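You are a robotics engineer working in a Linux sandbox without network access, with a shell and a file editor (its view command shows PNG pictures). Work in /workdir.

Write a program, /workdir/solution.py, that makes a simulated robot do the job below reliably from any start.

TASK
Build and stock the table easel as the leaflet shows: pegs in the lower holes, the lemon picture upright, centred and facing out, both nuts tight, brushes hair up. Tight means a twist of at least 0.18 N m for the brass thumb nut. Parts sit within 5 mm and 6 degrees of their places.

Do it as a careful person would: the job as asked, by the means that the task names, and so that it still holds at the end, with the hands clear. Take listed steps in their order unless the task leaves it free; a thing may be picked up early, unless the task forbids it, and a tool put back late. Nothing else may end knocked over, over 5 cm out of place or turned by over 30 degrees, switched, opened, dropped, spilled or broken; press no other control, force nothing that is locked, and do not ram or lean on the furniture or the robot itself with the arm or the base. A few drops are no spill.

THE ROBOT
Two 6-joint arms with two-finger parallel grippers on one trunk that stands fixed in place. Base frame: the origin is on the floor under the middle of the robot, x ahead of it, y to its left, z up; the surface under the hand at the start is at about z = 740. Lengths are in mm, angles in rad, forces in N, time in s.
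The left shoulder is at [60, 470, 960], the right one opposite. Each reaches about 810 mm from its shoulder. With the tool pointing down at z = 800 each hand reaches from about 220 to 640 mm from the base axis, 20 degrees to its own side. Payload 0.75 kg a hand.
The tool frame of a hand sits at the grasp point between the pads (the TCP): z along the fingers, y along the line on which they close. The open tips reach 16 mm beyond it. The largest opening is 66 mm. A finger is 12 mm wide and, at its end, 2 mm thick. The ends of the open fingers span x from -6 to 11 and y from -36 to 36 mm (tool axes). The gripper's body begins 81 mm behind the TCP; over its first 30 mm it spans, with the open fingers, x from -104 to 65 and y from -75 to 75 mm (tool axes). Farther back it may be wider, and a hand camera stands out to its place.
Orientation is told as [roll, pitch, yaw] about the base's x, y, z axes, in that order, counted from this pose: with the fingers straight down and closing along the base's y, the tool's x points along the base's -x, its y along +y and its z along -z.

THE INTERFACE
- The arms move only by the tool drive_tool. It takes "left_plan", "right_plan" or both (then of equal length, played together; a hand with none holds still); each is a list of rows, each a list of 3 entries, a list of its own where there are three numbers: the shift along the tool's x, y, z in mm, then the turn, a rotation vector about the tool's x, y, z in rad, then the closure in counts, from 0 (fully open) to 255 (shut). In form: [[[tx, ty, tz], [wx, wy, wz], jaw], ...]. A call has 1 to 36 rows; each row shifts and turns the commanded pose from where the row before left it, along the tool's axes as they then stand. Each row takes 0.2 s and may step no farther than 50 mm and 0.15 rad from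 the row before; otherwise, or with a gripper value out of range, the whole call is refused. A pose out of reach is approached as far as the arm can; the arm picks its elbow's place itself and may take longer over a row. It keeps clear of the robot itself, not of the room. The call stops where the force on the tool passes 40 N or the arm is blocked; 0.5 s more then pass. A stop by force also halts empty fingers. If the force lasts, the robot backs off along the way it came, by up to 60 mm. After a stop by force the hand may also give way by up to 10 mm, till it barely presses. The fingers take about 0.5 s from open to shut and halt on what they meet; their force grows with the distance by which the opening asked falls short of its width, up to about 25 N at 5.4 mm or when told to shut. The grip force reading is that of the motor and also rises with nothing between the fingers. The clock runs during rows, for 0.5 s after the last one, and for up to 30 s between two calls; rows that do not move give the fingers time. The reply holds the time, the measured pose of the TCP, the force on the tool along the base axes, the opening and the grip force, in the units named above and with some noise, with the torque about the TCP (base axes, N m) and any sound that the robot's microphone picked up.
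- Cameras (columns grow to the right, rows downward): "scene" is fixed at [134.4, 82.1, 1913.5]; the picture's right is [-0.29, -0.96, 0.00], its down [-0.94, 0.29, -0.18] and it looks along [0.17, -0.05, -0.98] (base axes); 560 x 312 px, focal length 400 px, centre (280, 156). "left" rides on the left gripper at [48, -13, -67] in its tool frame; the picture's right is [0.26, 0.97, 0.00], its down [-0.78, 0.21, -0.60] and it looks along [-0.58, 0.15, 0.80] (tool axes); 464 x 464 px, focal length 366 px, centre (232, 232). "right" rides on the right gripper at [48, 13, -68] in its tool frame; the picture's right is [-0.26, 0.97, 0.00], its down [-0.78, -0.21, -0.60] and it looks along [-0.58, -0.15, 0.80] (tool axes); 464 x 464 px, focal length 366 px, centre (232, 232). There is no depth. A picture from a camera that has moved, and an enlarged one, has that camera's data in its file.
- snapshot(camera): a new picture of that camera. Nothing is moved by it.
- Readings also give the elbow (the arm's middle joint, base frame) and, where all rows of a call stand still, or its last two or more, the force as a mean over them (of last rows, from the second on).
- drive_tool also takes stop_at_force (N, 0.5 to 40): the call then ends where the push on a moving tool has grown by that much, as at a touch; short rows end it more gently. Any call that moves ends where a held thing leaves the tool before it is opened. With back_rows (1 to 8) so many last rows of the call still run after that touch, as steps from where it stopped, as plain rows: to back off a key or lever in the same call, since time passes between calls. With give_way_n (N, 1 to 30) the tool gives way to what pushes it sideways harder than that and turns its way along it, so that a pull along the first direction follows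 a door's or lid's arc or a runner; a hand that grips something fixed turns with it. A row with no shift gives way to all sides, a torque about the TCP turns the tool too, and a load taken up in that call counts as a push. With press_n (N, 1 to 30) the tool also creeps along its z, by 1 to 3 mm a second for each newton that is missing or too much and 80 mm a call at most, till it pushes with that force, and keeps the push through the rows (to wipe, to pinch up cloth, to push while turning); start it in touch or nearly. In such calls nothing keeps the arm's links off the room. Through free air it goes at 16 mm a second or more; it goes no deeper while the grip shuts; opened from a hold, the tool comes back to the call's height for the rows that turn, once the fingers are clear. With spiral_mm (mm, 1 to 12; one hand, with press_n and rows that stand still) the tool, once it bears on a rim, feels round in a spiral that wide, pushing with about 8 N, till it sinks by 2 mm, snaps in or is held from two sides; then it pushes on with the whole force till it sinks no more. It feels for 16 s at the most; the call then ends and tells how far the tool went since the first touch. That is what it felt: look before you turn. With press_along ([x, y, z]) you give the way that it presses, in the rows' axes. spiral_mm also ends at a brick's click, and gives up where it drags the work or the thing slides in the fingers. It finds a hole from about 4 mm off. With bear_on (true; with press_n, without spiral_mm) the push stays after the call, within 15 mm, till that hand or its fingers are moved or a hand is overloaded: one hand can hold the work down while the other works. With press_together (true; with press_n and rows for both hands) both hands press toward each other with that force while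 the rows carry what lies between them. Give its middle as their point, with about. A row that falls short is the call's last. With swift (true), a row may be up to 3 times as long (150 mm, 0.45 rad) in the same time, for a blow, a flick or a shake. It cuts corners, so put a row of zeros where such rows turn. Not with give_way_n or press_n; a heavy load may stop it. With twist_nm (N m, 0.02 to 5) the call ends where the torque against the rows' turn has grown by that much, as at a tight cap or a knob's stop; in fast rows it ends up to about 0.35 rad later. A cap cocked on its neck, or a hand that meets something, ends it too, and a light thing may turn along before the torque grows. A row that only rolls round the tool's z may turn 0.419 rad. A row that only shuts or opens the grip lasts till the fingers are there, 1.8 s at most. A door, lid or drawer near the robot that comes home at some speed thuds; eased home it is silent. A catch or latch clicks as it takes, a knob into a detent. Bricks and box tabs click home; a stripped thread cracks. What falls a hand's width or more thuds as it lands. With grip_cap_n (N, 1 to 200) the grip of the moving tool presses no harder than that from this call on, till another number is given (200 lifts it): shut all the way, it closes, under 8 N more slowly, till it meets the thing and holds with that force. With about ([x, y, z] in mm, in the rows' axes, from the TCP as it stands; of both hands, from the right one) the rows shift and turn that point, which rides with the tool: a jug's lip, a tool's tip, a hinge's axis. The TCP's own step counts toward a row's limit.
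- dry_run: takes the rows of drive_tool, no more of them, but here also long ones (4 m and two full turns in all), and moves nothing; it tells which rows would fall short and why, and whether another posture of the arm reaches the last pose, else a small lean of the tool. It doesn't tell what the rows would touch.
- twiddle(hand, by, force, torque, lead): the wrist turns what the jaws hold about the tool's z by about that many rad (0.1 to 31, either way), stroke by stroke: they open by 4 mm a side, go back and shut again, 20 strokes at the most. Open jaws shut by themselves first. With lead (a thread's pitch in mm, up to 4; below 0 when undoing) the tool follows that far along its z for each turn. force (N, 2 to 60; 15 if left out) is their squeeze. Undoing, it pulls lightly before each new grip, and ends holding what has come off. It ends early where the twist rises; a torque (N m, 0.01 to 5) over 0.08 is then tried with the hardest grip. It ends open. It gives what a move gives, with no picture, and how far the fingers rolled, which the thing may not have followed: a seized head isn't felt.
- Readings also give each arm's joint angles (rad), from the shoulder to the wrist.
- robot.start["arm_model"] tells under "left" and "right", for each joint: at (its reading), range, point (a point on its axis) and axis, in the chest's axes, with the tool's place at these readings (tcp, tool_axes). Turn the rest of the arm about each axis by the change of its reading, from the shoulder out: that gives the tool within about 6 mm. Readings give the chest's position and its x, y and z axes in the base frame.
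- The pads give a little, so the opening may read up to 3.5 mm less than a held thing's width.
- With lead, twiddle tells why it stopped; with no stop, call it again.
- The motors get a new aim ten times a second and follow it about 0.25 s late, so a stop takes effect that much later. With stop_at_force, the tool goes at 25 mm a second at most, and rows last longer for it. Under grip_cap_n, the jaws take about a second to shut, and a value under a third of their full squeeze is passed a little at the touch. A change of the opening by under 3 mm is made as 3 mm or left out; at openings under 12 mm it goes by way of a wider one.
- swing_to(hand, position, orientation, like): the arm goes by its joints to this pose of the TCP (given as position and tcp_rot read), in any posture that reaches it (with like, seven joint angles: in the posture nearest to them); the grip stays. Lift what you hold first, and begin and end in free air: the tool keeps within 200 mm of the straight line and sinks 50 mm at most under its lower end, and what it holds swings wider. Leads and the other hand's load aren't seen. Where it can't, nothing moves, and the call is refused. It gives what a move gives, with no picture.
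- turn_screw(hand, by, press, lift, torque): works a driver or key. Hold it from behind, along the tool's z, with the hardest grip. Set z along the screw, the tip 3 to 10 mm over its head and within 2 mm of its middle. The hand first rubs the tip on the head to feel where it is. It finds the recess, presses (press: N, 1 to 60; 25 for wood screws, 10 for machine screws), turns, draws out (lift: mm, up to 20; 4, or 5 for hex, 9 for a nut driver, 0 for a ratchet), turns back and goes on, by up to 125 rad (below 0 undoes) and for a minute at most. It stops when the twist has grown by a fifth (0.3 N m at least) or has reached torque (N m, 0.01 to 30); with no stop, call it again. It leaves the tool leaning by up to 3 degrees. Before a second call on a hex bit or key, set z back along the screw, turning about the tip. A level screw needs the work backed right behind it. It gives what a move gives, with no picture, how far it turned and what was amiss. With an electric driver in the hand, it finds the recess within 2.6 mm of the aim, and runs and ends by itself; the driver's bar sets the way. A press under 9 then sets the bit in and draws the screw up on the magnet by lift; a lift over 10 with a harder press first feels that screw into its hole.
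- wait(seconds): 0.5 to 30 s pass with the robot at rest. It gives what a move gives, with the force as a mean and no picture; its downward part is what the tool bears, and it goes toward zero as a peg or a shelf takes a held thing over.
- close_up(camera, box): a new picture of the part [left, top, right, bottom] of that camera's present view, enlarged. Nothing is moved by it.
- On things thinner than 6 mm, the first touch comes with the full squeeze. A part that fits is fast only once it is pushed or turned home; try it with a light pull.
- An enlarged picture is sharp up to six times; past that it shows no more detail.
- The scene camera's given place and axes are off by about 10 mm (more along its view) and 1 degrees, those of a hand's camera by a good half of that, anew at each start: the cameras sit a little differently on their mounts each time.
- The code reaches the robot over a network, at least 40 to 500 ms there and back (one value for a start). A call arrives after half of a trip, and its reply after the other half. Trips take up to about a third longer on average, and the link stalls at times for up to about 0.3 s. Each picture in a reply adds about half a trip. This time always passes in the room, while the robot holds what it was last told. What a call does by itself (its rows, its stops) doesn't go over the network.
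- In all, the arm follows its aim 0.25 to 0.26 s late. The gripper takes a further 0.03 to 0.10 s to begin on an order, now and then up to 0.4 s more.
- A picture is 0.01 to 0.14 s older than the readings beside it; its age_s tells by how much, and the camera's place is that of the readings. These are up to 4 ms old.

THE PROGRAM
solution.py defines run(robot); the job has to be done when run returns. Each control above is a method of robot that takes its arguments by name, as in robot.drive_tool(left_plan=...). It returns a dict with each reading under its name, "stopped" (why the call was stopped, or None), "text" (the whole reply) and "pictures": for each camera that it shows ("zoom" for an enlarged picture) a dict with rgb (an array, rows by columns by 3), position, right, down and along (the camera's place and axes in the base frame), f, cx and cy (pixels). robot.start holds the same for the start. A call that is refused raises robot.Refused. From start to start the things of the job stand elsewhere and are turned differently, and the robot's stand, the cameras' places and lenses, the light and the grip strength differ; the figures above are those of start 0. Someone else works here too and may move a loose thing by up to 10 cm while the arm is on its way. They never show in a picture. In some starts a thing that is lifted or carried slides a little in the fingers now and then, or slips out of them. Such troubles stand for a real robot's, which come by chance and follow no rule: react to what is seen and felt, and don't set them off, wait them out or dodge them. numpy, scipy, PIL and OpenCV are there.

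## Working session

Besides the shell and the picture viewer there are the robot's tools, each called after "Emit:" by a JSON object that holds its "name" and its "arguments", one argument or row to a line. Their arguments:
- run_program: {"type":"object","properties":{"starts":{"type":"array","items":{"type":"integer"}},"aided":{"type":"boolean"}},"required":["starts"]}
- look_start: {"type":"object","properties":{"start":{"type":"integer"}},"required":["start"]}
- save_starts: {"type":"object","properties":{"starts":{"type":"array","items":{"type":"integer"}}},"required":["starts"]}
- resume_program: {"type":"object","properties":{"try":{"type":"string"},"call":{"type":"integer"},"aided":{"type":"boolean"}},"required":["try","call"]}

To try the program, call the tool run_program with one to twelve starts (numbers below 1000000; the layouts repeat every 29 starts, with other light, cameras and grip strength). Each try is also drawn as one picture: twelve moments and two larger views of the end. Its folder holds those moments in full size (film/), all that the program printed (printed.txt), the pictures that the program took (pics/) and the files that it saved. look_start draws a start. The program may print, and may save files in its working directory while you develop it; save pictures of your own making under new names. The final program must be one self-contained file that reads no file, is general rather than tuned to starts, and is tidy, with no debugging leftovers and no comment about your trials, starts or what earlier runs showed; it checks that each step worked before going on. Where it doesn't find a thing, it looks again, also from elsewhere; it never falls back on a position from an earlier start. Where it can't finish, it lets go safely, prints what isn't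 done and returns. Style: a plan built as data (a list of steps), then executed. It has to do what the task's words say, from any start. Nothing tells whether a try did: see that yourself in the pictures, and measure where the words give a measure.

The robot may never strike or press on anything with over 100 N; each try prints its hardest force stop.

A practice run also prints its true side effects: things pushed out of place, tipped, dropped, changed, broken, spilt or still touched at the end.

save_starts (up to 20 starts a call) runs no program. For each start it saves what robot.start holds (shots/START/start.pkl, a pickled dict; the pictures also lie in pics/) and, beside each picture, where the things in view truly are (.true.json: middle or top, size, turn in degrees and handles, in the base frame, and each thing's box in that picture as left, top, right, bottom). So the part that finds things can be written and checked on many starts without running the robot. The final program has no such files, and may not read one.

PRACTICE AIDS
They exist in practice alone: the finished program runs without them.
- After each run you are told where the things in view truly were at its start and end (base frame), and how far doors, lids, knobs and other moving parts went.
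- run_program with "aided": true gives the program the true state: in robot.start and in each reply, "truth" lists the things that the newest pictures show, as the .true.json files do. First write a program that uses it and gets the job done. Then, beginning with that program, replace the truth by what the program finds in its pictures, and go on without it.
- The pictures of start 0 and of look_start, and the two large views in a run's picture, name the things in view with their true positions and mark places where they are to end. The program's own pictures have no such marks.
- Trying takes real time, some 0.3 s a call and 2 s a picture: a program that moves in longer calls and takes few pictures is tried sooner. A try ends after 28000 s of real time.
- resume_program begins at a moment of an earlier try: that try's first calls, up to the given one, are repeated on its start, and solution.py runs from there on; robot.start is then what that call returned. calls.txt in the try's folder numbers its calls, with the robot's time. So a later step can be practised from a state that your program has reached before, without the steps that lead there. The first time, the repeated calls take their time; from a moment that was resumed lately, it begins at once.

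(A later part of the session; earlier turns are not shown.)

```bash
cd /workdir; cat src/e_arm.py src/f_world.py
```

```text
# ---------------------------------------------------------------- driving an arm

def joint_reading(reply, name):
    return np.delete(np.array(reply[name + '_joint angles'], float), 2)


def told_pose(shot):
    u, _, v = np.linalg.svd(np.array([shot['right'], shot['down'], shot['along']]).T)
    return pose(u @ v, shot['position'])


def hand_spheres(side):
    """Points with radii that cover a gripper and, apart from it, one finger."""
    def cover(pieces):
        skins = [Solid(points).skin(spacing) for points, spacing, _ in pieces]
        return np.vstack([np.c_[skin, np.full(len(skin), piece[2])] for skin, piece in zip(skins, pieces)])
    return (cover([(piece, 16, 4) for piece in hand_pieces(side)]),
            cover([(FINGER_TIP, 5, 0), (FINGER_ROOT, 11, 1.5)]))


class Arm:
    """An arm with its gripper and camera. It offsets each command by the joints' sag and friction."""
    PARKED = np.array([-0.9, -0.5, 1.7, 0.0, 1.5, 0.0])
    MASSES = ((1, 0.8, (20, 0, 200)), (2, 0.7, (0, 0, 160)), (5, 0.9, (0, 0, 90)))
    SOFTNESS = np.array([0, 2.75, 2.55, 9, 4.5, 0]) / 1000
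    FRICTION = np.array([4, 12, 6.5, 4, 4, 5]) / 1000

    def __init__(self, world, name):
        self.world, self.name, self.side = world, name, SIDES[name]
        start = world.robot.start
        self.joints = Joints(world.belief, self.side, joint_reading(start, name))
        self.camera = Frame(world.belief, name)
        self.camera.put(told_pose(start['pictures'][name]), doubt(5, 0.008), self.joints)
        self.hand, self.finger = hand_spheres(self.side)
        self.width, self.jaw, self.load = start[name + '_grip_width'], 0, None
        self.way, self.learned, self.trust = np.ones(6, int), np.zeros((2, 6)), 0
        self.sent, self.views = None, 0

    @property
    def q(self):
        return self.joints.q

    @property
    def T(self):
        return self.joints.T

    def placed(self, q=None, opening=None):
        """Its links and fingers as placed shapes."""
        frames, opening = chain(self.side, self.q if q is None else q), opening or self.width
        return ([(UPPER_LINK, frames[1]), (LOWER_LINK, frames[2]), (HANDS[self.side], frames[6])]
                + [(FINGERS[sign], frames[6] @ shift(0, sign * opening / 2, 0)) for sign in (1, -1)])

    def spheres(self, postures, opening):
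        """Centres, for each posture, and radii of spheres that cover the arm."""
        frames, finger = chain(self.side, postures), self.finger + (0, opening / 2, 0, 0)
        links = [(6, np.vstack([self.hand, finger, finger * (1, -1, 1, 1)])),
                 (2, np.array([(0, 0, z, 46.0) for z in range(0, 301, 30)])),
                 (1, np.array([(0, 0, z, 55.0) for z in range(180, 301, 40)]))]
        centres = [points[:, :3] @ frames[k][:, :3, :3].transpose(0, 2, 1) + frames[k][:, None, :3, 3]
                   for k, points in links]
        return np.concatenate(centres, 1), np.concatenate([points[:, 3] for _, points in links])

    def sag(self, q):
        frames, S, torque = chain(self.side, q), screws(self.side, q), np.zeros(6)
        for k, mass, centre in self.MASSES:
            torque[:k + 1] += 9.8e-3 * mass * (S[:3].T + np.cross(S[3:].T, move(frames[k], centre)))[:k + 1, 2]
        return self.SOFTNESS * torque

    def lag(self, q):
        """How far a command has to lead the joints, the way that they are going."""
        return self.sag(q) + self.FRICTION * self.way + self.learned[(self.way + 1) // 2, range(6)]

    def excess(self):
        return self.sent - self.joints.reading - self.joints.errors[2] - self.lag(self.q)

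    def learn(self):
        """Corrects the lag by where the last free move ended, as far as the readings and pictures tell."""
        used = (self.way + 1) // 2, range(6)
        self.learned[used], self.trust = np.clip(self.learned[used] + self.trust * self.excess(), -0.016, 0.016), 0

    def anchor(self):
        """Makes the commanded pose known by naming it."""
        q = self.joints.reading + self.sag(self.q)
        T = forward(self.side, q)
        try:
            self.world.call('swing_to', hand=self.name, position=T[:3, 3].tolist(), like=np.insert(q, 2, 0).tolist(),
                            orientation=Rotation.from_matrix(T[:3, :3] @ DOWN).as_euler('xyz').tolist())
        except self.world.robot.Refused:
            pass
        self.sent, self.trust = q, 0

    def send(self, commands, **options):
        rows, last, longer = [], forward(self.side, self.sent), 3 if options.get('swift') else 1
        for T in forward(self.side, np.array(commands)):
            step = gap(last, T)
            parts = int(max(norm(step[:3]) / 49, norm(step[3:]) / 0.148) / longer) + 1
            for here in [nudge(last, step * (k + 1) / parts) for k in range(parts)]:
                row, last = gap(last, here), here
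                rows.append([row[:3].tolist(), row[3:].tolist(), self.jaw])
        self.sent = commands[-1]
        for k in range(0, len(rows), 36):
            stopped = self.world.call('drive_tool', **{self.name + '_plan': rows[k:k + 36]}, **options)['stopped']
            if stopped:
                self.anchor()
                raise Trouble(f'the {self.name} arm was stopped: {stopped}')

    def commands(self, path, pace):
        """Those that lead through the postures of a path by at most pace mm a row."""
        tools, turns = forward(self.side, path), np.abs(np.diff(path, axis=0))
        strides = np.maximum(norm(np.diff(tools[:, :3, 3], axis=0)), 260 * norm(turns))
        run = np.r_[0, np.cumsum(strides + 1e-6)]
        for count in itertools.count(1):
            ramp = np.minimum(np.minimum(np.arange(count) + 1, count - np.arange(count)), max(1, min(pace / 8, 4)))
            if run[-1] * ramp.max() / ramp.sum() <= pace:
                break
        stops = np.r_[0, np.cumsum(ramp)] / ramp.sum() * run[-1]
        postures = np.array([np.interp(stops, run, column) for column in path.T]).T
        commands = []
        for k, q in enumerate(postures):
            ahead = postures[k:] - q
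            change = ahead[(np.abs(ahead) > 0.0015).argmax(0), range(6)]
            self.way = np.where(change != 0, np.sign(change), self.way).astype(int)
            commands.append(q - self.joints.errors[:2].sum(0) + self.lag(q))
        return commands + commands[-1:]

    def follow(self, *legs, pace=35.0, touching=False):
        self.learn()
        commands, start = [], self.q
        for leg in legs:
            path = np.vstack([start, leg])
            commands, start = commands + self.commands(path, pace), path[-1]
        self.send(commands, swift=pace > 40)
        if np.abs(self.excess()).max() > 0.09:
            self.anchor()
            raise Trouble(f'the {self.name} arm did not get where it was sent')
        self.trust = (0.4 if pace > 25 else 1) * (self.way * (path[-1] - path[0]) > 0.005) * (not touching)

    def straight(self, start, T):
        path = inverse(self.side, between(start, T))
        if slack(path).min() < -0.09 or np.abs(np.diff(np.vstack([self.q, path]), axis=0)).max() > 0.5:
            raise Trouble(f'the {self.name} arm cannot go straight there')
        return path

    def go(self, T, pace=12.0, touching=False):
        """Takes the tool to a pose in a straight line."""
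        self.follow(self.straight(self.T, T)[1:], pace=pace, touching=touching)

    def run_up(self, T, back):
        """Comes to a pose from a little way back, so that all joints have taken up their slack for going on."""
        path = self.straight(shift(back) @ T, T)
        run = path[-1] - path[0]
        way = np.where(np.abs(run) > 0.0005, np.sign(run), self.way)
        self.follow([path[-1] - way * np.maximum(way * run, 0.008)], path[-1:], pace=5)

    def off_by(self, T):
        step = gap(self.T, T)
        return max(norm(step[:3]), 80 * norm(step[3:]))

    def settle(self, T, back, within=1.3):
        """Goes to a pose and tries again, from a little way back, until the readings agree."""
        self.go(T)
        for _ in range(3):
            if self.off_by(T) > within:
                self.run_up(T, back)

    def open(self, width):
        self.jaw = int(round(255 * (1 - np.clip(width, 0, WIDEST) / WIDEST)))
        self.send([self.sent] * 2)

    def shut(self, force):
        self.learn()
        self.jaw = 255
        self.send([self.sent] * 3, grip_cap_n=force)


# ---------------------------------------------------------------- the world: looking and keeping clear

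THINGS = {'base': 'base', 'leaflet': 'leaflet', 'canvas': 'canvas', 'holder': 'holder', 'rack': 'rack',
          'ledge': 'ledge', 'upright 1': 'upright', 'upright 2': 'upright', 'rail': 'rail', 'clamp': 'clamp',
          'cup': 'cup', 'yellow pot': 'yellow pot', 'green pot': 'green pot', 'red brush': 'red brush',
          'blue brush': 'blue brush', 'nut 1': 'nut', 'nut 2': 'nut', 'peg 1': 'peg', 'peg 2': 'peg'}
PLATFORM = Shape([Solid(box((-200, 170), (-900, 900), (600, 845)))]
                 + [Solid(box((-20, 140), (y - 80, y + 80), (845, 1010))) for y in (-470, 470)])
UNSEEN = Shape([Solid(box((200, 1100), (-900, 900), (TABLE_Z, TABLE_Z + 160)))])
SEEN = 0.48


class World:
    """The robot, the things on the table and what the pictures tell of them."""

    def __init__(self, robot):
        self.robot, self.belief, self.random = robot, Filter(), np.random.default_rng(0)
        self.arms = [Arm(self, name) for name in SIDES]
        self.things = {name: Thing(self.belief, name, kind) for name, kind in THINGS.items()}
        self.lenses = {name: Picture(None, shot['rgb'], shot['f'], (shot['cx'], shot['cy']))
                       for name, shot in robot.start['pictures'].items()}
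        self.table, self.surveyed = np.array([(450.0, 0.0), (451.0, 1.0)]), False

    def __getitem__(self, name):
        return self.things[name]

    def other(self, arm):
        return self.arms[arm is self.arms[0]]

    def call(self, control, **arguments):
        reply = getattr(self.robot, control)(**arguments)
        for arm in self.arms:
            if arm.name + '_joint angles' in reply:
                reading, arm.width = joint_reading(reply, arm.name), reply[arm.name + '_grip_width']
                if arm.name + '_plan' in arguments or np.abs(reading - arm.joints.reading).max() > 1e-4:
                    arm.joints.moved(reading)
        return reply

    def placed(self, without=()):
        return [(thing.shape, thing.T) for thing in self.things.values() if thing.found and thing not in without]

    def backdrop(self, without=()):
        """All that a camera may see."""
        top = Shape([Solid(box(*self.table.T, (TABLE_Z - 30, TABLE_Z)), 'table')])
        return self.placed(without) + [(top, np.eye(4))] + [part for arm in self.arms for part in arm.placed()]

    def window(self, camera, C, points):
        """The part of a camera's view, as left, top, right and bottom, that shows some points enlarged."""
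        lens = self.lenses[camera.name]
        pixels = np.clip(lens.pixels(move(inv(C), points)), 0, lens.size)
        share = np.clip(((np.ptp(pixels, axis=0) + 16) / lens.size).max(), 1 / 4, 1)
        corner = np.clip((pixels.min(0) + pixels.max(0) - share * lens.size) / 2, 0, (1 - share) * lens.size)
        return np.rint(np.r_[corner, corner + share * lens.size]).astype(int).tolist()

    def shoot(self, camera, window=None):
        if window is None or window[2] - window[0] > 0.8 * self.lenses[camera.name].size[0]:
            shot = self.call('snapshot', camera=camera.name)['pictures'][camera.name]
        else:
            shot = self.call('close_up', camera=camera.name, box=window)['pictures']['zoom']
        return Picture(camera, shot['rgb'], shot['f'], (shot['cx'], shot['cy']))

    def measure(self, picture, thing, sought=None):
        """Corrects the belief by a thing's edges in a picture. True if seen, False if missed, None if hidden."""
        for again in (True, True, False):
            G = relative(thing, picture.camera)
            found = fit(picture, picture.camera.T, thing.shape, thing.T, self.backdrop([thing]),
                        self.belief.spread(G), sought)
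            thing.quality = found and found.quality
            if found is None or found.count < 22:
                return None
            if found.quality < SEEN:
                return False
            step = gap(thing.T, found.T)
            self.belief.correct(G, step)
            if not again or norm(step[:3]) < 4 and norm(step[3:]) < 0.03:
                self.belief.P = self.belief.narrowed(G, found.information)
                return True

    def track(self, picture, thing):
        """Measures a thing that may have been jolted since it was last seen."""
        if thing.play is not None:
            spread, others = self.belief.spread(relative(thing, picture.camera)), self.backdrop([thing])
            calm, wild = (fit(picture, picture.camera.T, thing.shape, thing.T, others, spread + share * thing.play)
                          for share in (0, 1))
            if calm and wild and wild.count > 30 and wild.quality > max(calm.quality + 0.08, SEEN + 0.07):
                thing.loosen()
        return self.measure(picture, thing)

    def look(self, camera, things, points=None):
        """Measures things in a new picture, enlarged around the points if any are given."""
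        picture = self.shoot(camera, None if points is None else self.window(camera, camera.T, points))
        return {thing: self.track(picture, thing) for thing in things if thing.found}

    def obstacles(self, arm, without=()):
        unseen = [] if self.surveyed else [(UNSEEN, np.eye(4))]
        return self.placed([arm.load, *without]) + self.other(arm).placed() + [(PLATFORM, np.eye(4))] + unseen


def clearance(points, radii, obstacles, floor=TABLE_Z, most=30.0):
    """For each set of spheres, its least distance from the table and the obstacles, up to a most."""
    least = np.minimum((points[..., 2] - radii).min(1) - floor, most)
    low, high = (points - radii[:, None]).min(1) - most, (points + radii[:, None]).max(1) + most
    for shape, T in obstacles:
        corners = move(T, box(*zip(shape.low, shape.high)))
        sets = np.flatnonzero(((low < corners.max(0)) & (high > corners.min(0))).all(1) & (least > -3))
        local = (points[sets] - T[:3, 3]) @ T[:3, :3]
        i, j = np.nonzero(np.maximum(shape.low - local, local - shape.high).max(2) - radii < least[sets, None])
        if len(i):
            distance = np.min([solid.distance(local[i, j]) for solid in shape.solids], 0)
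            np.minimum.at(least, sets[i], distance - radii[j])
    return least


def arm_clearance(arm, postures, obstacles, opening=None, laden=False, floor=TABLE_Z):
    """The clearance of an arm, and of its load if laden, in each posture."""
    points, radii = arm.spheres(postures, arm.width if opening is None else opening)
    if laden and arm.load:
        skin, tools = move(arm.load.local, SKINS[arm.load.kind]), forward(arm.side, postures)
        points = np.concatenate([points, skin @ tools[:, :3, :3].transpose(0, 2, 1) + tools[:, None, :3, 3]], 1)
        radii = np.r_[radii, np.zeros(len(skin))]
    return clearance(points, radii, obstacles, floor)


SKINS = {kind: shape.skin(max(6, shape.radius / 10)) for kind, shape in SHAPES.items()}
KEPT_UPRIGHT = ('cup', 'yellow pot', 'green pot')


def route(arm, goal, margin=18.0):
    """Postures that take an arm to a goal posture clear of everything, by way of random ones if need be."""
    world, start = arm.world, arm.q
    obstacles, weights = world.obstacles(arm), np.array([550, 500, 400, 130, 220, 110])
    ends = arm_clearance(arm, np.array([start, goal]), obstacles, laden=True) - 1.5

    def lean(postures):
        if arm.load is None or arm.load.kind not in KEPT_UPRIGHT:
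            return np.zeros(len(postures))
        return angle_between((forward(arm.side, postures) @ arm.load.local)[:, :3, 2], Z)

    def passable(postures):
        room = [end + 0.08 * norm((postures - q) * weights) for end, q in zip(ends, (start, goal))]
        return ((arm_clearance(arm, postures, obstacles, laden=True) >= np.minimum(np.minimum(*room), margin))
                & (lean(postures) < lean(np.array([start, goal])).max() + 0.5))

    def leg(a, b):
        return np.linspace(a, b, int(norm((b - a) * weights) / 18) + 2)

    nodes, verdicts = np.array([start, goal]), {}
    for spread in (0, 0.4, 0.6, 1, 1, 1.5, 2):
        share = np.clip(world.random.uniform(-0.3, 1.3, (60 if spread else 0, 1)), 0, 1)
        extra = start + share * (goal - start) + spread * (
            world.random.normal(0, (0.2, 0.25, 0.3, 0.35, 0.3, 0.35), (len(share), 6)) - (0, 0.3, 0, 0, 0, 0))
        extra = extra[slack(extra) > 0]
        nodes = np.vstack([nodes, extra[passable(extra)]]) if len(extra) else nodes
        lengths = norm((nodes[:, None] - nodes) * weights) + 120
        for (i, j), passed in verdicts.items():
            lengths[i, j] = lengths[j, i] = lengths[i, j] if passed else np.inf
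        for _ in range(60):
            before = dijkstra(lengths, indices=1, return_predecessors=True)[1]
            if before[0] < 0:
                break
            way = [0]
            while way[-1] != 1:
                way.append(before[way[-1]])
            for i, j in zip(way, way[1:]):
                if (i, j) not in verdicts:
                    verdicts[i, j] = passable(leg(nodes[i], nodes[j])).all()
                if not verdicts[i, j]:
                    lengths[i, j] = lengths[j, i] = np.inf
                    break
            else:
                return [leg(nodes[i], nodes[j]) for i, j in zip(way, way[1:])]
    raise Trouble(f'no way was found for the {arm.name} arm')


def drive(arm, legs):
    for leg in legs:
        arm.follow(leg[1:], pace=40.0 if arm.load else 80.0)


def travel(arm, goal):
    if np.abs(goal - arm.q).max() > 0.02:
        drive(arm, route(arm, goal))


def park(*arms):
    for arm in arms:
        if np.abs(Arm.PARKED - arm.q).max() > 0.15:
            travel(arm, Arm.PARKED)
```

```bash
cd /workdir; cat src/g_find.py
```

```text
# ---------------------------------------------------------------- finding things

TABLE_HUES = np.array([-0.1, 0.21])
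COMPASS = np.array([np.cos(np.arange(16) * np.pi / 8), np.sin(np.arange(16) * np.pi / 8)])
LEAST_IN_SIGHT = {'base': 0.5, 'leaflet': 0.3, 'canvas': 0.6, 'rack': 0.6}
CONVINCING = {'ledge': 0.72, 'upright': 0.77, 'rail': 0.72, 'clamp': 0.72, 'canvas': 0.62}
STANDS = {'canvas': 'holder', 'red brush': 'rack', 'blue brush': 'rack'}


def likeness(picture):
    """How much each pixel looks like each colour, taking the table's green as the measure."""
    rgb = cv2.GaussianBlur(picture.rgb, (0, 0), 0.7)
    tones, glare = tone(rgb), np.clip((rgb.max(-1) - np.float32(215)) / 30, 0, 1)[..., None]
    few, table = tones[::4, ::4].reshape(-1, 3), np.r_[2.8, TABLE_HUES]
    for width in (0.12, 0.08, 0.05):
        green = few[(norm(few[:, 1:] - table[1:]) < width) & (few[:, 0] > 2.3)]
        table = np.median(green, 0) if len(green) > 60 else table
    apart = []
    for mean, spread in zip(TONES, TONE_SPREADS):
        off = (tones - np.float32(table) - mean) / spread
        paled = np.where(off * np.sign(mean) * (-1, 1, 1) < 0, 1 - 0.6 * glare, 1) if mean[0] >= 0 else 1
        apart.append(np.square(off * paled).sum(-1))
    like = 1 / (1 + np.square(np.stack(apart, -1) / 7))
    like[..., :1] *= 1 - glare
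    like[..., 1:] *= 1 - like[..., :1]
    return like


class Sight:
    """A picture sorted into colours, with the depth and paint of the known things that it shows."""

    def __init__(self, world, picture):
        self.world, self.picture, self.like = world, picture, likeness(picture)

    def widen_table(self):
        """Takes the green that shows into the table's known extent."""
        v, u = np.nonzero(cv2.erode(self.like[..., 0], np.ones((9, 9)))[::4, ::4] > 0.5)
        C = self.picture.camera.T
        rays = self.picture.rays(4.0 * np.c_[u, v]) @ C[:3, :3].T
        rays = rays[rays[:, 2] < -0.45]
        if len(rays) > 300:
            low, high = np.percentile(C[:2, 3] + rays[:, :2] * (TABLE_Z - C[2, 3]) / rays[:, 2:], (0.5, 99.5), axis=0)
            self.world.table = np.array([np.minimum(low, self.world.table[0]), np.maximum(high, self.world.table[1])])

    def leave_out(self, thing):
        with_it = [other for other in self.world.things.values() if other is thing or other.parent is thing]
        self.C, self.others = self.picture.camera.T, self.world.backdrop(with_it)
        grid = np.moveaxis(np.mgrid[:self.picture.size[1] + 1:3, :self.picture.size[0] + 1:3][::-1], 0, -1)
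        self.rays = self.picture.rays(grid.reshape(-1, 2)) @ self.C[:3, :3].T
        depth, self.paint = (a.reshape(grid.shape[:2]) for a in cast(self.C[:3, 3], self.rays, self.others)[:2])
        self.depth = np.where(self.paint > 0, depth, 1e6)
        return self

    def colours(self, pixels, distance, paints):
        """At some pixels: the likeness to some paints, to what is known to be there, and whether that hides them."""
        u, v = np.moveaxis(np.clip(np.rint(pixels), 0, self.picture.size - 1).astype(int), -1, 0)
        known, depth = self.paint[(v + 1) // 3, (u + 1) // 3], self.depth[(v + 1) // 3, (u + 1) // 3]
        hidden = ~self.picture.holds(pixels) | (depth < distance - 3) | (known == paints)
        return self.like[v, u, paints], np.maximum(self.like[v, u, 0], self.like[v, u, known]), hidden

    def shows(self, shape, T):
        """The shares of a placed shape that are in sight, and that are in sight and look like the bare table."""
        seen = move(inv(self.C) @ T, shape.middle + 0.9 * (shape.skin(shape.radius / 5) - shape.middle))
        pixels = self.picture.pixels(seen)
        hidden = self.colours(pixels, norm(seen), -1)[2]
        return (~hidden).mean(), (~hidden * self.colours(pixels, norm(seen), 0)[0]).mean()

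    def seeds(self, colour, height):
        """Where things of a colour, with their middles at that height, may be."""
        like = np.zeros(self.paint.shape)
        some = cv2.dilate(self.like[..., PAINTS[colour]], np.ones((5, 5)))[::3, ::3]
        like[:some.shape[0], :some.shape[1]] = some
        rays = self.rays[((like > 0.3) & (self.paint != PAINTS[colour])).ravel() & (self.rays[:, 2] < -0.15)]
        return (self.C[:3, 3] + rays * (height - self.C[2, 3]) / rays[:, 2:])[:, :2]


class Template:
    """A shape that rests on the table. A place of it is an x, a y and a heading."""

    def __init__(self, shape, up, lift=0.0):
        T = swing(up, Z) @ shift(-shape.middle)
        self.shape, self.rest = shape, shift(0, 0, TABLE_Z + lift - move(T, shape.points)[:, 2].min()) @ T
        self.middle, self.round = move(self.rest, shape.middle), not shape.symmetry and up[2] != 0
        solids = [solid for solid in shape.solids if solid.colour != 'table']
        skins = [solid.middle + 0.85 * (solid.skin(shape.radius / 12) - solid.middle) for solid in solids]
        paints = np.repeat([PAINTS[solid.colour] for solid in solids], [len(skin) for skin in skins])
        paints[::2][paints[::2] == PAINTS['white']] = PAINTS['print']
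        some = np.random.default_rng(0).permutation(len(paints))[:60]
        self.inside, self.paints = move(self.rest, np.vstack(skins)[some]), paints[some]
        directions = np.vstack([DRAWS[:40, :3], box(*[(-1, 1)] * 3)])
        self.corners = move(self.rest, shape.points[np.unique((shape.points @ directions.T).argmax(0))])

    def pose(self, place):
        return shift(place[0], place[1], 0) @ turn(Z, place[2]) @ self.rest

    def scores(self, sight, places):
        """How well, from 0 to 1, its colours show within its silhouette at each place and not around it."""
        views = hinge(2, places[:, 2])
        views[:, :2, 3] = places[:, :2]
        views = inv(sight.C) @ views
        inside, corners = (points @ views[:, :3, :3].transpose(0, 2, 1) + views[:, None, :3, 3]
                           for points in (self.inside, self.corners))
        like, _, hidden = sight.colours(sight.picture.pixels(inside), norm(inside), self.paints)
        filled = np.where(hidden, 0.3, like).mean(1) * np.clip(3 * (~hidden).mean(1), 0, 1)
        distance, corners = norm(corners).min(1)[:, None], sight.picture.pixels(corners)
        margin = 1.5 + (2.5 + self.shape.radius / 60) * sight.picture.focal / distance[..., None]
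        rim = np.take_along_axis(corners, (corners @ COMPASS).argmax(1)[..., None], 1) + margin * COMPASS.T
        sides = np.roll(rim, -1, 1) - rim
        rim = np.concatenate([rim + share * sides for share in (0.15, 0.5, 0.85)], 1)
        like, usual, hidden = sight.colours(rim, distance, PAINTS[self.shape.colour])
        clear = np.where(hidden, 0.6, np.maximum(usual, 0.6 * (1 - like)))
        worst = clear.reshape(len(places), 3, -1).mean(1).min(1)
        return filled * np.average(clear, 1, np.tile(np.sqrt(norm(sides)), 3)) * (0.4 + 0.6 * np.minimum(worst / 0.6, 1))

    def refine(self, sight, places):
        """The best place near each of some places, and its score."""
        length = np.ptp(self.corners[:, :2], axis=0).max()
        for width in (1, 0.7, 0.5, 0.3, 0.2, 0.1):
            jitter = sight.world.random.normal(0, width, (len(places), 70, 3)) * (3 + length / 16, 3 + length / 16, 0.12)
            jitter[:, 0] = 0
            tried = places[:, None] + jitter * (1, 1, not self.round)
            scores = self.scores(sight, tried.reshape(-1, 3)).reshape(len(places), -1)
            places = tried[range(len(places)), scores.argmax(1)]
        return places, scores.max(1)

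    def guesses(self, sight, seeds):
        """The best few places, well apart, near some seeds; with their scores."""
        if not len(seeds):
            return []
        random, draws = sight.world.random, min(len(seeds) * (6 if self.round else 120), 9000)
        places = np.c_[random.choice(seeds, draws) + random.normal(0, 2, (draws, 2)), random.uniform(-np.pi, np.pi, draws)]
        places, scores = self.refine(sight, places[self.apart(places, self.scores(sight, places), 14)])
        return [(scores[k], self, places[k]) for k in self.apart(places, scores, 4)]

    def apart(self, places, scores, count):
        kept, left = [], scores.copy()
        while len(kept) < count and left.max() >= 0:
            kept.append(left.argmax())
            left[norm(places[:, :2] - places[kept[-1], :2]) < min(np.ptp(self.corners, axis=0).min() + 8, 40)] = -1
        return kept


def templates(thing):
    """The ways that a thing may rest: as it was laid out or, once it has been handled, on any side."""
    if not thing.handled:
        shape = CANVAS_IN_HOLDER if thing.kind == 'canvas' else thing.shape
        return [Template(shape, X if thing.kind == 'upright' else Z, 4 * thing.kind.endswith('brush'))]
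    ups = [Z, X, -Z, Y, -X, -Y][:{0: 3, 2: 4, 1: 6}[thing.shape.symmetry]]
    return [Template(thing.shape, up) for up in ups if np.ptp(thing.shape.points @ up) < 60]


def vacant(world, thing, places):
    """Whether a thing may stand at each of some places: on the table and not within another thing."""
    points = np.c_[places[:, :2], np.full(len(places), TABLE_Z + 5)]
    free = ((places[:, :2] > world.table[0] - 15) & (places[:, :2] < world.table[1] + 15)).all(1)
    for shape, T in world.placed([thing]):
        if shape is not SHAPES.get(STANDS.get(thing.kind)):
            free &= np.min([solid.distance(move(inv(T), points)) for solid in shape.solids], 0) > 3
    return free


def narrow_doubt(shape, T):
    """How far off a pose may be that was found by colours alone."""
    A, size = adjoint(shift(shape.middle)), shape.high - shape.low
    up, loose = np.abs(T[2, :3]), 2.5 if shape.colour == 'white' else 1
    return A @ np.diag(np.square(np.r_[3 + (1 - up) * (size / 22 + loose), 0.02 + 0.02 * loose * up])) @ A.T


def examine(sight, thing, template, place):
    """The way round, if there is a clear one, in which a guess fits the picture's edges."""
    ways, places = [], np.array([place, place + (0, 0, np.pi)][:1 if template.round else 2])
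    if thing.kind in ('canvas', 'leaflet') and not thing.handled:
        places = places[np.cos(places[:, 2]) > 0]
    for place, score in zip(*template.refine(sight, places)):
        T = template.pose(place)
        if score < 0.2 or sight.shows(thing.shape, T)[0] < LEAST_IN_SIGHT.get(thing.kind, 0.8):
            continue
        found = fit(sight.picture, sight.C, template.shape, T, sight.others, narrow_doubt(thing.shape, T))
        if found and found.count >= 30 and found.quality * score ** 0.5 > 0.38:
            turned_by = Rotation.from_matrix((found.T @ inv(template.rest))[:3, :3]).as_euler('xyz')[2]
            ways.append((found.quality, score, template, [*move(found.T, template.shape.middle)[:2], turned_by]))
    ways.sort(key=lambda way: -way[0])
    undecided = len(ways) > 1 and thing.kind not in ('rail', 'rack') and ways[0][0] < ways[1][0] + 0.08
    return [way for way in ways[:1] if way[0] > CONVINCING.get(thing.kind, 0.55) and not undecided]


def find(sight, thing):
    """Looks in a picture for a thing on the table, by its colours and then by its edges."""
    world, guesses = sight.world, []
    sight.leave_out(thing)
    for template in templates(thing):
        seeds = sight.seeds(thing.shape.colour, template.middle[2])
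        guesses += template.guesses(sight, seeds[vacant(world, thing, seeds)])
    verdicts = [verdict for score, template, place in sorted(guesses, key=lambda guess: -guess[0])[:4]
                if score > 0.2 and vacant(world, thing, place[None])[0]
                for verdict in examine(sight, thing, template, place)]
    if not verdicts:
        return False
    *_, template, place = max(verdicts, key=lambda verdict: verdict[0] * verdict[1] ** 0.5)
    T, tilt = template.pose(place), 0.03 if thing.handled or thing.kind in STANDS else 0.003
    thing.put(T, [40, 40, 2 if thing.handled else 0.2, tilt, tilt, 0.003 if template.round else 0.1],
              pivot=shift(*place[:2], TABLE_Z))
    thing.play = None
    if template.shape is CANVAS_IN_HOLDER:
        world['holder'].put(T @ shift(0, 0, -HOLDER_FLOOR), flat_doubt(1.5, 0.01), thing)
    if not world.measure(sight.picture, thing, narrow_doubt(thing.shape, T) / 9):
        thing.local = None
    return thing.found


def scan(arm):
    """Takes a picture, measures what is known, and looks for what has been moved or not yet been found."""
    world, picture = arm.world, arm.world.shoot(arm.camera)
    sight = Sight(world, picture)
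    sight.widen_table()
    seen = {thing: world.track(picture, thing) for thing in world.things.values() if thing.found}
    arm.views += bool(seen.get(world['base']))
    for thing in world.things.values() if arm.views >= 3 else [world['base']]:
        if thing.kind == 'holder' or thing.found and (thing.parent or seen.get(thing, None) is None):
            continue
        if thing.found:
            if seen[thing] and thing.quality > CONVINCING.get(thing.kind, 0):
                continue
            in_sight, bare = sight.leave_out(thing).shows(thing.shape, thing.T)
            note('  missed', thing.name, thing.quality, in_sight, bare) if in_sight > .5 else 0  # note
            if in_sight < 0.5 or bare < 0.12 and (in_sight < 0.8 or not thing.shape.symmetry):
                continue
        if find(sight, thing):
            seen[thing] = True
            note('  found', thing.name, thing.middle)
        elif thing.found and bare > 0.5 * in_sight:
            thing.local = None
    return seen


def viewpoints(arm, point, distances, slants, count=1500):
    """Random postures from which an arm's camera looks at a point, so far off and so far from the vertical."""
    random = arm.world.random
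    slant, bearing = random.uniform(*slants, count), random.uniform(-np.pi, np.pi, count)
    C = hinge(2, bearing) @ hinge(1, np.pi - slant) @ hinge(2, random.uniform(-np.pi, np.pi, count))
    C[:, :3, 3] = point - (C[:, :3, 2] - 0.1 * C[:, :3, 1]) * random.uniform(*distances, (count, 1))
    postures = inverse(arm.side, C @ inv(arm.camera.local))
    return postures[slack(postures) > 0.12]


def reach_any(arm, postures, margin=25.0):
    """Takes an arm to the first of some postures that is clear and can be got to."""
    obstacles, tries = arm.world.obstacles(arm), 0
    for q in postures[:60]:
        if tries < 3 and arm_clearance(arm, q[None], obstacles, laden=True)[0] >= margin:
            try:
                legs = route(arm, q)
            except Trouble:
                tries += 1
                continue
            drive(arm, legs)
            return True
    return False


def scan_from(arm, point, distances=(380, 520), slants=(0, 0.8)):
    postures = viewpoints(arm, np.r_[point[:2], TABLE_Z + 20], distances, slants)
    postures[:4] = postures[np.argsort(np.abs(postures[:4] - arm.q).max(1))]
    return scan(arm) if reach_any(arm, postures) else {}


def nearer_arm(world, point):
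    arm = world.arms[int(point[1] < 0)]
    park(world.other(arm))
    return arm


def sweep(world, wanted, around):
    """Looks at the table from many places, outward from a point, until the wanted things are found."""
    for spacing in (190, 150, 120):
        spots = np.array([(x, y) for x in np.arange(330, 780, spacing) for y in np.arange(-700, 800, spacing)], float)
        spots = np.vstack([around[:2], spots + world.random.uniform(-25, 25, spots.shape)])
        for spot in spots[np.argsort(norm(spots - around[:2]))]:
            if all(thing.found for thing in wanted):
                return
            if not world['base'].found or ((spot > world.table[0] + 30) & (spot < world.table[1] - 30)).all():
                scan_from(nearer_arm(world, spot), spot)
    missing = [thing.name for thing in wanted if not thing.found]
    if missing:
        raise Trouble('not found: ' + ', '.join(missing))


def survey(world):
    """Finds the base, learns each arm's errors from views of it, and finds everything else."""
    base = world['base']
    for arm in world.arms:
        arm.anchor()
    sweep(world, [base], np.array([500.0, 60.0]))
    for arm in world.arms:
        park(world.other(arm))
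        for _ in range(14):
            if arm.views < 6:
                scan_from(arm, base.middle + (0, 20 * arm.side * arm.views, 0), (330, 480), (0, 1))
        if arm.views < 4:
            raise Trouble(f'the {arm.name} camera does not see the base')
    for arm in world.arms[::-1]:
        for spot in ((-80, 380), (120, 380), (-120, 150)):
            if not all(thing.found for thing in world.things.values()):
                park(world.other(arm))
                scan_from(arm, base.T[:2, 3] + np.multiply(spot, (1, arm.side)))
    sweep(world, list(world.things.values()), base.middle)
    world.surveyed, base.play = True, base.covariance(flat_doubt(6, 0.03), base.T)
```

```bash
cd /workdir; cat src/h_grasp.py src/i_skills.py
```

```text
# ---------------------------------------------------------------- choosing grasps

@dataclass
class Grasps:
    """Tool poses in a thing's frame, with the width that each takes and a cost."""
    T: np.ndarray
    width: np.ndarray
    cost: np.ndarray

    def __add__(self, more):
        return Grasps(*(np.concatenate(pair) for pair in zip(vars(self).values(), vars(more).values())))


def pinches(closing, width, spots, ahead=-Z, angles=range(0, 360, 10)):
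    """Grasps that close along an axis at some points, given with costs, and come from a fan of directions."""
    tools, costs = [], []
    for (point, cost), angle, sign in itertools.product(spots, angles, (1, -1)):
        along = move(turn(closing, np.radians(angle)), ahead)
        axes = np.c_[np.cross(sign * closing, along), sign * closing, along]
        tools.append(pose(axes, point - axes @ PAD))
        costs.append(cost)
    return Grasps(np.array(tools), np.full(len(costs), float(width)), np.array(costs, float))


def lengthwise(x, z, farthest, weight):
    return [((x, y, z), weight * abs(y) / 50) for y in np.linspace(-farthest, farthest, 13)]


POST_SPOTS = [((0, 0, z), abs(z - 120) / 50) for z in range(90, 220, 20)]
GRASPS = {
    'upright': pinches(Y, 22, POST_SPOTS) + pinches(X, 14, POST_SPOTS),
    'ledge': pinches(X, 52, lengthwise(-10, 7, 96, 2)),
    'clamp': pinches(X, 49, lengthwise(-8.5, 13, 84, 2)),
    'rail': pinches(X, 24, lengthwise(0, 7, 54, 1.5)) + pinches(Z, 14, lengthwise(0, 7, 54, 1.5), X),
    'canvas': pinches(X, 16, [((0, y, 114), abs(y) / 50) for y in range(-75, 76, 15)]
                      + [((0, y, z), 2) for y in (-78, 78) for z in (55, 70, 85, 100)]),
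    'peg': pinches(Y, 14, [((0, 0, 34), 0)], angles=range(0, 121, 10)),
    'nut': pinches(Y, 25.5, [((0, 0, 10.5), 0)], angles=range(0, 91, 6)),
    'cup': pinches(Y, 49.5, [((0, 0, 43), 0)], angles=range(0, 81, 10)),
    **{f'{colour} pot': pinches(Y, 31.5, [((0, 0, 32), 0)], angles=range(0, 81, 10)) for colour in ('yellow', 'green')},
    **{f'{colour} brush': pinches(Y, 11, [((0, 0, 80), 0), ((0, 0, 55), 1.5), ((0, 0, 112), 1.5)], angles=range(20, 121, 10)) for colour in ('red', 'blue')}}
HOVER, RETREAT = 70.0, 50.0


def symmetries(shape):
    count = shape.symmetry or 24
    return hinge(2, np.arange(count) * 2 * np.pi / count)


def ways_out(arm, tools, direction, distance, back):
    """Postures on two straight ways out of each tool pose, backward and along a direction, and their strain."""
    shares = np.linspace(0, 1, 4 + int(distance / 50))[:, None]
    poses = np.repeat(tools[..., None, :, :], 3 + len(shares), -3)
    poses[..., :3, :3, 3] -= np.array([[1], [0.6], [0.25]]) * back * tools[..., None, :3, 2]
    poses[..., 3:, :3, 3] += shares * distance * direction
    postures = inverse(arm.side, poses)
    room = slack(postures).min(-1)
    fine = (room > 0.02) & (np.abs(np.diff(postures, axis=-2)).max((-1, -2)) < 0.7)
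    return postures, np.where(fine, 3 * np.square(np.maximum(1 - room / 0.35, 0)), np.inf)


def roomiest(arm, postures, width, obstacles, itself):
    """The opening that leaves most room on the way to or from a grasp, and the cost of that little room."""
    floor, best = TABLE_Z - 5, (np.inf, None)
    laden = arm_clearance(arm, postures[3:], obstacles, width, floor=floor).min()
    for opening in np.unique(np.minimum(width + np.array([7, 12, 18, 28]), WIDEST)) if laden > 1 else ():
        room = min(laden, arm_clearance(arm, postures[:4], obstacles + [itself], opening, floor=floor).min())
        cost = np.square(max(7 - room, 0)) / 8 - opening / 100 if room > 1 else np.inf
        if cost > best[0] or cost == np.inf:
            break
        best = cost, opening
    return best


@dataclass
class Station:
    """Where a tool takes or leaves a thing, and how wide it opens there."""
    cost: float
    tool: np.ndarray
    opening: float


@dataclass
class Target:
    """Where a thing is to go, the straight way by which it comes in, seen from there, and what will be beside it."""
    T: np.ndarray
    out: np.ndarray
    distance: float
    beside: tuple = ()

    def obstacles(self, world, thing):
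        return world.placed([thing]) + [(PLATFORM, np.eye(4)), *self.beside]


def drop_station(arm, thing, grasp, width, target):
    """The best way to bring a thing, held by that grasp, to a target."""
    tools, obstacles = target.T @ symmetries(thing.shape) @ grasp, target.obstacles(arm.world, thing)
    postures, strain = ways_out(arm, tools, target.out, target.distance, RETREAT)
    stations = [Station(np.inf, None, 0)]
    for k in np.argsort(strain)[:8]:
        if strain[k] - 0.6 < min(station.cost for station in stations):
            cost, opening = roomiest(arm, postures[k], width, obstacles, (thing.shape, target.T))
            stations.append(Station(cost + strain[k], tools[k], opening))
    return min(stations, key=lambda station: station.cost)


def prospects(arm, thing, target):
    """For each grasp of a thing, the least that bringing it to a target may cost."""
    grasps = GRASPS[thing.kind]
    tools = target.T @ symmetries(thing.shape)[:, None] @ grasps.T
    postures, strain = ways_out(arm, tools, target.out, target.distance, RETREAT)
    some = strain < np.inf
    if some.any():
        room = arm_clearance(arm, postures[some][:, 3], target.obstacles(arm.world, thing), grasps.width.min() + 7,
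                             floor=TABLE_Z - 5)
        strain[some] += np.where(room > 1, 0, np.inf)
    return strain.min(0)


def off_the_table(tools):
    """The tool poses, raised where the fingers would touch the table; and by how much."""
    lowest = (np.vstack([FINGER_TIP, FINGER_ROOT])[:, ::2] @ tools[:, 2, :3:2].T).min(0) + tools[:, 2, 3]
    rise, tools = np.maximum(TABLE_Z + 2 - lowest, 0), tools.copy()
    tools[:, 2, 3] += rise
    return tools, rise


@dataclass
class Carry:
    """One arm's way of taking a thing to a target."""
    cost: float
    arm: Arm = None
    width: float = 0.0
    pick: Station = None
    target: Target = None


def plan_carry(arm, thing, start, target, ahead=None, effort=150):
    """The best grasp with which an arm can take a thing from one target to another."""
    grasps, turns, best = GRASPS[thing.kind], symmetries(thing.shape), Carry(np.inf)
    ahead = prospects(arm, thing, target) if ahead is None else ahead
    which = np.flatnonzero(ahead < np.inf)
    tools, rise = off_the_table((start.T @ turns[:, None] @ grasps.T[which]).reshape(-1, 4, 4))
    some = np.flatnonzero((rise < 6.5) & (np.abs(tools[:, 2, 1]) < 0.2) & (tools[:, 2, 2] < 0.3))
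    which, tools, rise = np.tile(which, len(turns))[some], tools[some], rise[some]
    postures, strain = ways_out(arm, tools, start.out, start.distance, HOVER)
    costs, obstacles = grasps.cost[which] + np.square(rise / 4) + strain, start.obstacles(arm.world, thing)
    for k in np.argsort(costs + ahead[which])[:effort]:
        width, least = grasps.width[which[k]], ahead[which[k]]
        if costs[k] + least - 0.7 >= best.cost:
            break
        cost, opening = roomiest(arm, postures[k], width, obstacles, (thing.shape, start.T))
        pick = Station(cost + costs[k], tools[k], opening)
        if pick.cost + least - 0.4 < best.cost:
            cost = pick.cost + drop_station(arm, thing, inv(start.T) @ tools[k], width, target).cost
            best = cheapest([best, Carry(cost, arm, width, pick, target)])
    return best


def cheapest(carries):
    return min(carries, key=lambda carry: carry.cost)


def at_rest(T, beside=()):
    return Target(T, Z, 35.0, beside)


def free_places(world, thing, count, aloft=False):
    """Random places between the arms, well clear of everything, on the table or in the air above it."""
    rest = Template(thing.shape, X if thing.kind == 'upright' or thing.kind.endswith('brush') and not aloft else Z)
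    spots = world.random.uniform((250, -250, -np.pi), (600, 250 if aloft else 600, np.pi), (20 * count, 3))
    poses = np.array([rest.pose(spot) for spot in spots])
    poses[:, 2, 3] += aloft * world.random.uniform(90, 200, len(poses))
    skins = SKINS[thing.kind] @ poses[:, :3, :3].transpose(0, 2, 1) + poses[:, None, :3, 3]
    room = clearance(skins, np.zeros(skins.shape[1]), world.placed([thing]), 0, 70)
    on_table = ((skins[..., :2] > world.table[0] + 25) & (skins[..., :2] < world.table[1] - 25)).all((1, 2))
    before = move(inv(world['base'].T), poses[:, :3, 3]) - (0, 50, 0)
    before = (before[:, 0] < 0) | (np.abs(before[:, 1]) > 260)
    return poses[on_table & before & (room > (60 if aloft else 24))][:count]


HANDED_OVER = ('canvas', 'ledge', 'clamp', 'rail', 'red brush', 'blue brush')


def hand_at(arm, tool, opening):
    return tuple(arm.placed(inverse(arm.side, tool), opening))


def plan_fetch(world, thing, target):
    """The first carry that brings a thing toward a target: straight there, to the table or to the other hand."""
    arms = [arm for arm in world.arms if arm.load is not thing]
    start = at_rest(thing.T, tuple(part for arm in world.arms if arm.load is thing for part in arm.placed()))
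    ahead = {arm: prospects(arm, thing, target) for arm in world.arms}
    best = cheapest(plan_carry(arm, thing, start, target, ahead[arm]) for arm in arms)
    total = best.cost
    for aloft, detour in ((False, 4.0), (True, 6.0)):
        if total < detour + 1 or (thing.kind not in HANDED_OVER if aloft else thing.kind == 'canvas'):
            continue
        onward = [(plan_carry(arm, thing, at_rest(T), target, ahead[arm], 12), T)
                  for T in free_places(world, thing, 150 if thing.shape.symmetry else 40, aloft) for arm in world.arms]
        for second, T in sorted(onward, key=lambda pair: pair[0].cost)[:40]:
            if second.cost + detour + 0.5 < total:
                beside = [part for back in (0, HOVER) if aloft
                          for part in hand_at(second.arm, second.pick.tool @ shift(0, 0, -back), WIDEST)]
                first = cheapest([Carry(np.inf)] + [plan_carry(arm, thing, start, at_rest(T, beside), effort=40)
                                                    for arm in arms if not aloft or arm is not second.arm])
                if second.cost + detour + first.cost < total:
                    best, total = first, second.cost + detour + first.cost
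    if total == np.inf:
        raise Trouble(f'no grasp was found for the {thing.name}')
    return best


# ---------------------------------------------------------------- taking things and leaving them

GRIPS = {'peg': 20, 'cup': 10, 'yellow pot': 15, 'green pot': 15, 'red brush': 15, 'blue brush': 15}


def backed(tool, distance):
    return tool @ shift(0, 0, -distance)


def raised(T, height):
    return shift(0, 0, height) @ T


def travel_to(arm, tool):
    q = inverse(arm.side, tool)
    if slack(q) < -0.05:
        raise Trouble(f'the {arm.name} arm does not reach there')
    travel(arm, q)


def hold(arm, thing, grasp):
    """Lets a thing ride on the tool, centred and squared up by the fingers."""
    for other in arm.world.things.values():
        if other.parent is thing:
            other.put(other.T, flat_doubt(3, 0.03))
    step, pad = gap(arm.T, thing.T @ grasp) * (1, 0, 1, 0, 1, 0), arm.T @ shift(PAD)
    thing.put(nudge(arm.T, step) @ inv(grasp), [2, 1.5, 2, 0.03, 0.05, 0.03], arm.joints, pad)
    arm.load, thing.play, thing.handled = thing, thing.covariance([4, 0.5, 4, 0.03, 0.1, 0.03], pad), True


def withdraw(arm, opening):
    arm.load = None
    arm.open(opening)
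    arm.go(backed(arm.T, RETREAT), 20)


def take(world, thing, carry):
    """Grasps a thing, from where it rests or from the other hand, and lifts it."""
    arm, giver, planned = carry.arm, world.other(carry.arm), thing.T
    grasp = inv(planned) @ carry.pick.tool
    if giver.load is not thing:
        park(giver)
    arm.open(carry.pick.opening)
    travel_to(arm, backed(carry.pick.tool, HOVER))
    seen = scan(arm).get(thing)
    note('hover', thing.name, seen, thing.quality, thing.found and gap(planned, thing.T))
    if not seen or norm(thing.T @ grasp - carry.pick.tool).max() > 15:
        raise Trouble(f'the {thing.name} is not where it was')
    arm.go(backed(thing.T @ grasp, 25), 20)
    seen = world.look(arm.camera, [thing])
    note('near', seen[thing], thing.quality, gap(planned, thing.T))
    arm.settle(thing.T @ grasp, -6 * arm.T[:3, 2])
    note('at', gap(arm.T, thing.T @ grasp))
    arm.shut(GRIPS.get(thing.kind, 200))
    note('shut', arm.width, carry.width, gap(arm.T, thing.T @ grasp))
    if not -5 < arm.width - carry.width < 2.5:
        withdraw(arm, carry.pick.opening)
        raise Trouble(f'the {thing.name} was not grasped well')
    hold(arm, thing, grasp)
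    if giver.load is thing:
        withdraw(giver, giver.width + 25)
    else:
        arm.go(raised(arm.T, 35), 10)
    seen = world.look(arm.camera, [thing])
    note('held', seen[thing], thing.quality, arm.width, gap(inv(thing.local), grasp))


def station_for(arm, target):
    station = drop_station(arm, arm.load, inv(arm.load.local), arm.width, target)
    if station.cost == np.inf:
        raise Trouble(f'the {arm.load.name} cannot be brought there as it is held')
    return station


def set_down(arm, target):
    """Brings what a hand holds to a place on the table, or holds it out for the other hand."""
    world, thing, station = arm.world, arm.load, station_for(arm, target)
    if target.beside:
        park(world.other(arm))
        travel_to(arm, station.tool)
        world.look(arm.camera, [thing])
        return
    spot = station.tool @ thing.local
    travel_to(arm, raised(station.tool, 30))
    scan(arm)
    arm.settle(raised(spot, 4) @ inv(thing.local), 6 * Z)
    arm.go(raised(spot, -1) @ inv(thing.local), 3, touching=True)
    note('down', gap(thing.T, spot))
    spot[:2, 3] = thing.T[:2, 3]
    thing.put(spot, [2, 2, 0.2, 0.003, 0.003, 0.03])
    thing.play = None
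    withdraw(arm, station.opening)
    seen = world.look(arm.camera, [thing])
    note('left', seen[thing], thing.quality, gap(thing.T, spot))


# ---------------------------------------------------------------- fitting things in

@dataclass
class Step:
    """A thing's place in a frame on the base, how far out of it the thing first meets the base or the posts
    that it goes onto, and how far sideways it may then be off."""
    thing: str
    frame: np.ndarray
    place: np.ndarray
    entry: float
    leeway: float
    posts: tuple = ()
    out: tuple = (0, 0, 1)

    def way(self, world):
        return (world['base'].T @ self.frame)[:3, :3] @ self.out

    def on_posts(self, world, lift):
        """Where the posts pass the thing when it is that far out: as they should stand, and as they do."""
        height = min(self.place[2, 3] + lift * self.out[2], STUD_TOP)
        return (np.array([move(world['base'].T @ EASEL, (0, POSTS[name], height)) for name in self.posts]),
                np.array([move(world[name].T, height * Z) for name in self.posts]))

    def aim(self, world, lift=0.0):
        T = shift(lift * self.way(world)) @ world['base'].T @ self.frame @ self.place
        if not self.posts:
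            return T
        ideal, actual = self.on_posts(world, lift)
        twist = swing(ideal[1] - ideal[0], actual[1] - actual[0]) if len(ideal) > 1 else np.eye(4)
        return shift(actual.mean(0)) @ twist @ shift(-ideal.mean(0)) @ T

    def mouths(self, world, lift):
        """The things that it goes into or onto, each with the point where it meets them."""
        if not self.posts:
            return {world['base']: self.aim(world, max(lift, self.entry))[:3, 3]}
        return dict(zip([world[name] for name in self.posts], self.on_posts(world, lift)[1]))

    def target(self, world):
        return Target(self.aim(world), self.way(world), self.entry + 15)


def foresee(observer, q, thing, mouths):
    """How well a thing's place against some mouths would be known after a look from a posture."""
    world, belief, joints = observer.world, observer.world.belief, observer.joints
    saved = belief.P.copy(), joints.reading, joints.errors.copy()
    joints.moved(q - joints.errors[0])
    for each in {thing, *mouths}:
        line = outline(world.lenses[observer.name], observer.camera.T, each.shape, each.T, world.backdrop([each]), 100)
        if line and len(line.slopes) > 25:
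            belief.P = belief.narrowed(relative(each, observer.camera), line.slopes.T @ line.slopes * line.weight)
    slopes = np.vstack([(adjoint(shift(-point)) @ (thing.slopes() - host.slopes()))[:3] for host, point in mouths.items()])
    variance = np.sum(slopes @ belief.P * slopes) / len(mouths)
    belief.P, joints.reading, joints.errors = saved
    return np.sqrt(variance)


class Fitting:
    """One hand brings a thing into its place while the other hand's camera watches."""

    def __init__(self, step, arm):
        self.step, self.arm, self.thing, self.world = step, arm, arm.load, arm.world
        self.observer, target = arm.world.other(arm), step.target(arm.world)
        station = station_for(arm, target)
        self.opening, self.spin = station.opening, inv(target.T) @ station.tool @ self.thing.local
        self.things = [self.thing, *step.mouths(self.world, 0)] + [self.world['base']] * bool(step.posts)

    def tool(self, lift):
        return self.step.aim(self.world, lift) @ self.spin @ inv(self.thing.local)

    @property
    def lift(self):
        return (self.thing.T[:3, 3] - self.step.aim(self.world)[:3, 3]) @ self.step.way(self.world)

    def miss(self):
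        """How far the thing is off its way in, sideways at the mouths and in its turn."""
        error = self.step.aim(self.world, self.lift) @ self.spin @ inv(self.thing.T)
        points = np.array(list(self.step.mouths(self.world, self.lift).values()))
        tilt = norm(Rotation.from_matrix(error[:3, :3]).as_rotvec())
        return max(norm(move(error, points) - points).max(), tilt * 20)

    def post_observer(self):
        """Takes the other camera to where it sees most and is not in the way."""
        world, observer, mouths = self.world, self.observer, self.step.mouths(self.world, self.lift)
        tools = [self.tool(lift) for lift in np.linspace(0, self.step.entry + 15, 4)] + [backed(self.tool(0), RETREAT)]
        obstacles = world.obstacles(observer) + [part for tool in tools for part in hand_at(self.arm, tool, WIDEST)]
        postures = viewpoints(observer, np.mean(list(mouths.values()), 0), (160, 400), (0.2, 1.6), 8000)[:150]
        postures = postures[arm_clearance(observer, postures, obstacles) > 20][:30]
        doubts = [foresee(observer, q, self.thing, mouths) for q in postures]
        note('views', len(postures), np.sort(doubts)[:4])
        if not reach_any(observer, postures[np.argsort(doubts)], 15):
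            raise Trouble(f'the {self.thing.name} cannot be watched')

    def watch(self, wide=False):
        """Measures the thing and what it goes onto with both cameras. True if the observer saw the thing."""
        world, camera = self.world, self.observer.camera
        verdicts = [world.look(camera, self.things[::-1])] if wide else []
        qualities = [[each.quality for each in self.things]] if wide else []  # note
        for point in self.step.mouths(world, max(self.lift, 0)).values():
            verdicts.append(world.look(camera, self.things[::-1], point + box(*[(-28, 28)] * 3)))
            qualities.append([each.quality for each in self.things])  # note
        world.look(self.arm.camera, self.things)
        qualities.append([each.quality for each in self.things])  # note
        note('watch lift %.1f miss %.2f' % (self.lift, self.miss()), self.report(), qualities)
        return any(verdict[self.thing] for verdict in verdicts)

    def report(self):  # note
        return gap(self.step.aim(self.world, self.lift), self.thing.T @ inv(self.spin)) * (1, 1, 1, 57, 57, 57)  # note

    def align(self):
        """Brings the thing just short of the mouths."""
        for _ in range(8):
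            self.arm.run_up(self.tool(self.step.entry + 3), 8 * self.step.way(self.world))
            self.watch()
            if self.miss() < self.step.leeway:
                return

    def push(self, lift):
        self.arm.go(self.tool(lift), 4, touching=True)
        for each in self.things:
            each.loosen(1 if each.name in self.step.posts else 0.2)
        self.watch(wide=True)

    def sink(self):
        """Moves the thing along its way in, piece by piece. False if it gets stuck."""
        stalls = 0
        while self.lift > 1 and stalls < 2:
            before = self.lift
            self.push(max(min(before, self.step.entry) - (5 if before > self.step.entry - 3 or stalls else 20), -1.5))
            stalls = stalls + 1 if self.lift > before - 1 else 0
        return stalls < 2

    def leave(self):
        base, thing = self.world['base'], self.thing
        thing.put(thing.T, doubt(1, 0.015), base)
        thing.play = thing.covariance([0.3, 0.3, 0.1, 0.008, 0.008, 0.015], shift(move(thing.T, 18 * Z)))
        withdraw(self.arm, self.opening)
        self.watch(wide=True)

    def begin(self):
        park(self.observer)
        travel_to(self.arm, self.tool(self.step.entry + 15))
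        self.thing.loosen(0.3)
        self.world.look(self.arm.camera, self.things)
        self.post_observer()
        self.watch(wide=True)

    def finish(self):
        for _ in range(4):
            self.align()
            if self.sink():
                return self.leave()
        raise Trouble(f'the {self.thing.name} does not go in')


BOTH = tuple(POSTS)
PLAN = ([Step(name, EASEL, shift(0, y, 0), SOCKET_DEPTH, 0.9) for name, y in POSTS.items()]
        + [Step(f'peg {k}', EASEL, shift(9.8, y, PEG_HOLE) @ turn(Y, -np.pi / 2), 16.8, 0.5, (name,), (-1, 0, 0))
           for k, (name, y) in enumerate(POSTS.items(), 1)]
        + [Step('ledge', EASEL, shift(0, 0, 62), STUD_TOP - 62, 1.5, BOTH),
           Step('canvas', EASEL, shift(-16.5, 0, 76), 12, 1.2, BOTH),
           Step('clamp', EASEL, shift(0, 0, 198), STUD_TOP - 206, 1.2, BOTH),
           Step('rail', EASEL, shift(0, 0, POST_LENGTH), STUD_TOP - POST_LENGTH, 0.7, BOTH)]
        + [Step(f'nut {k}', EASEL, shift(0, y, STUD_TOP), 0, 0.5, (name,)) for k, (name, y) in enumerate(POSTS.items(), 1)]
        + [Step(name, np.eye(4), shift(*WELLS[colour], PLATE_Z + 1), 19, leeway) for name, colour, leeway in (
            ('green pot', 'green', 0.5), ('yellow pot', 'yellow', 0.5), ('cup', 'teal', 1),
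            ('red brush', 'red', 1), ('blue brush', 'blue', 1))])
```

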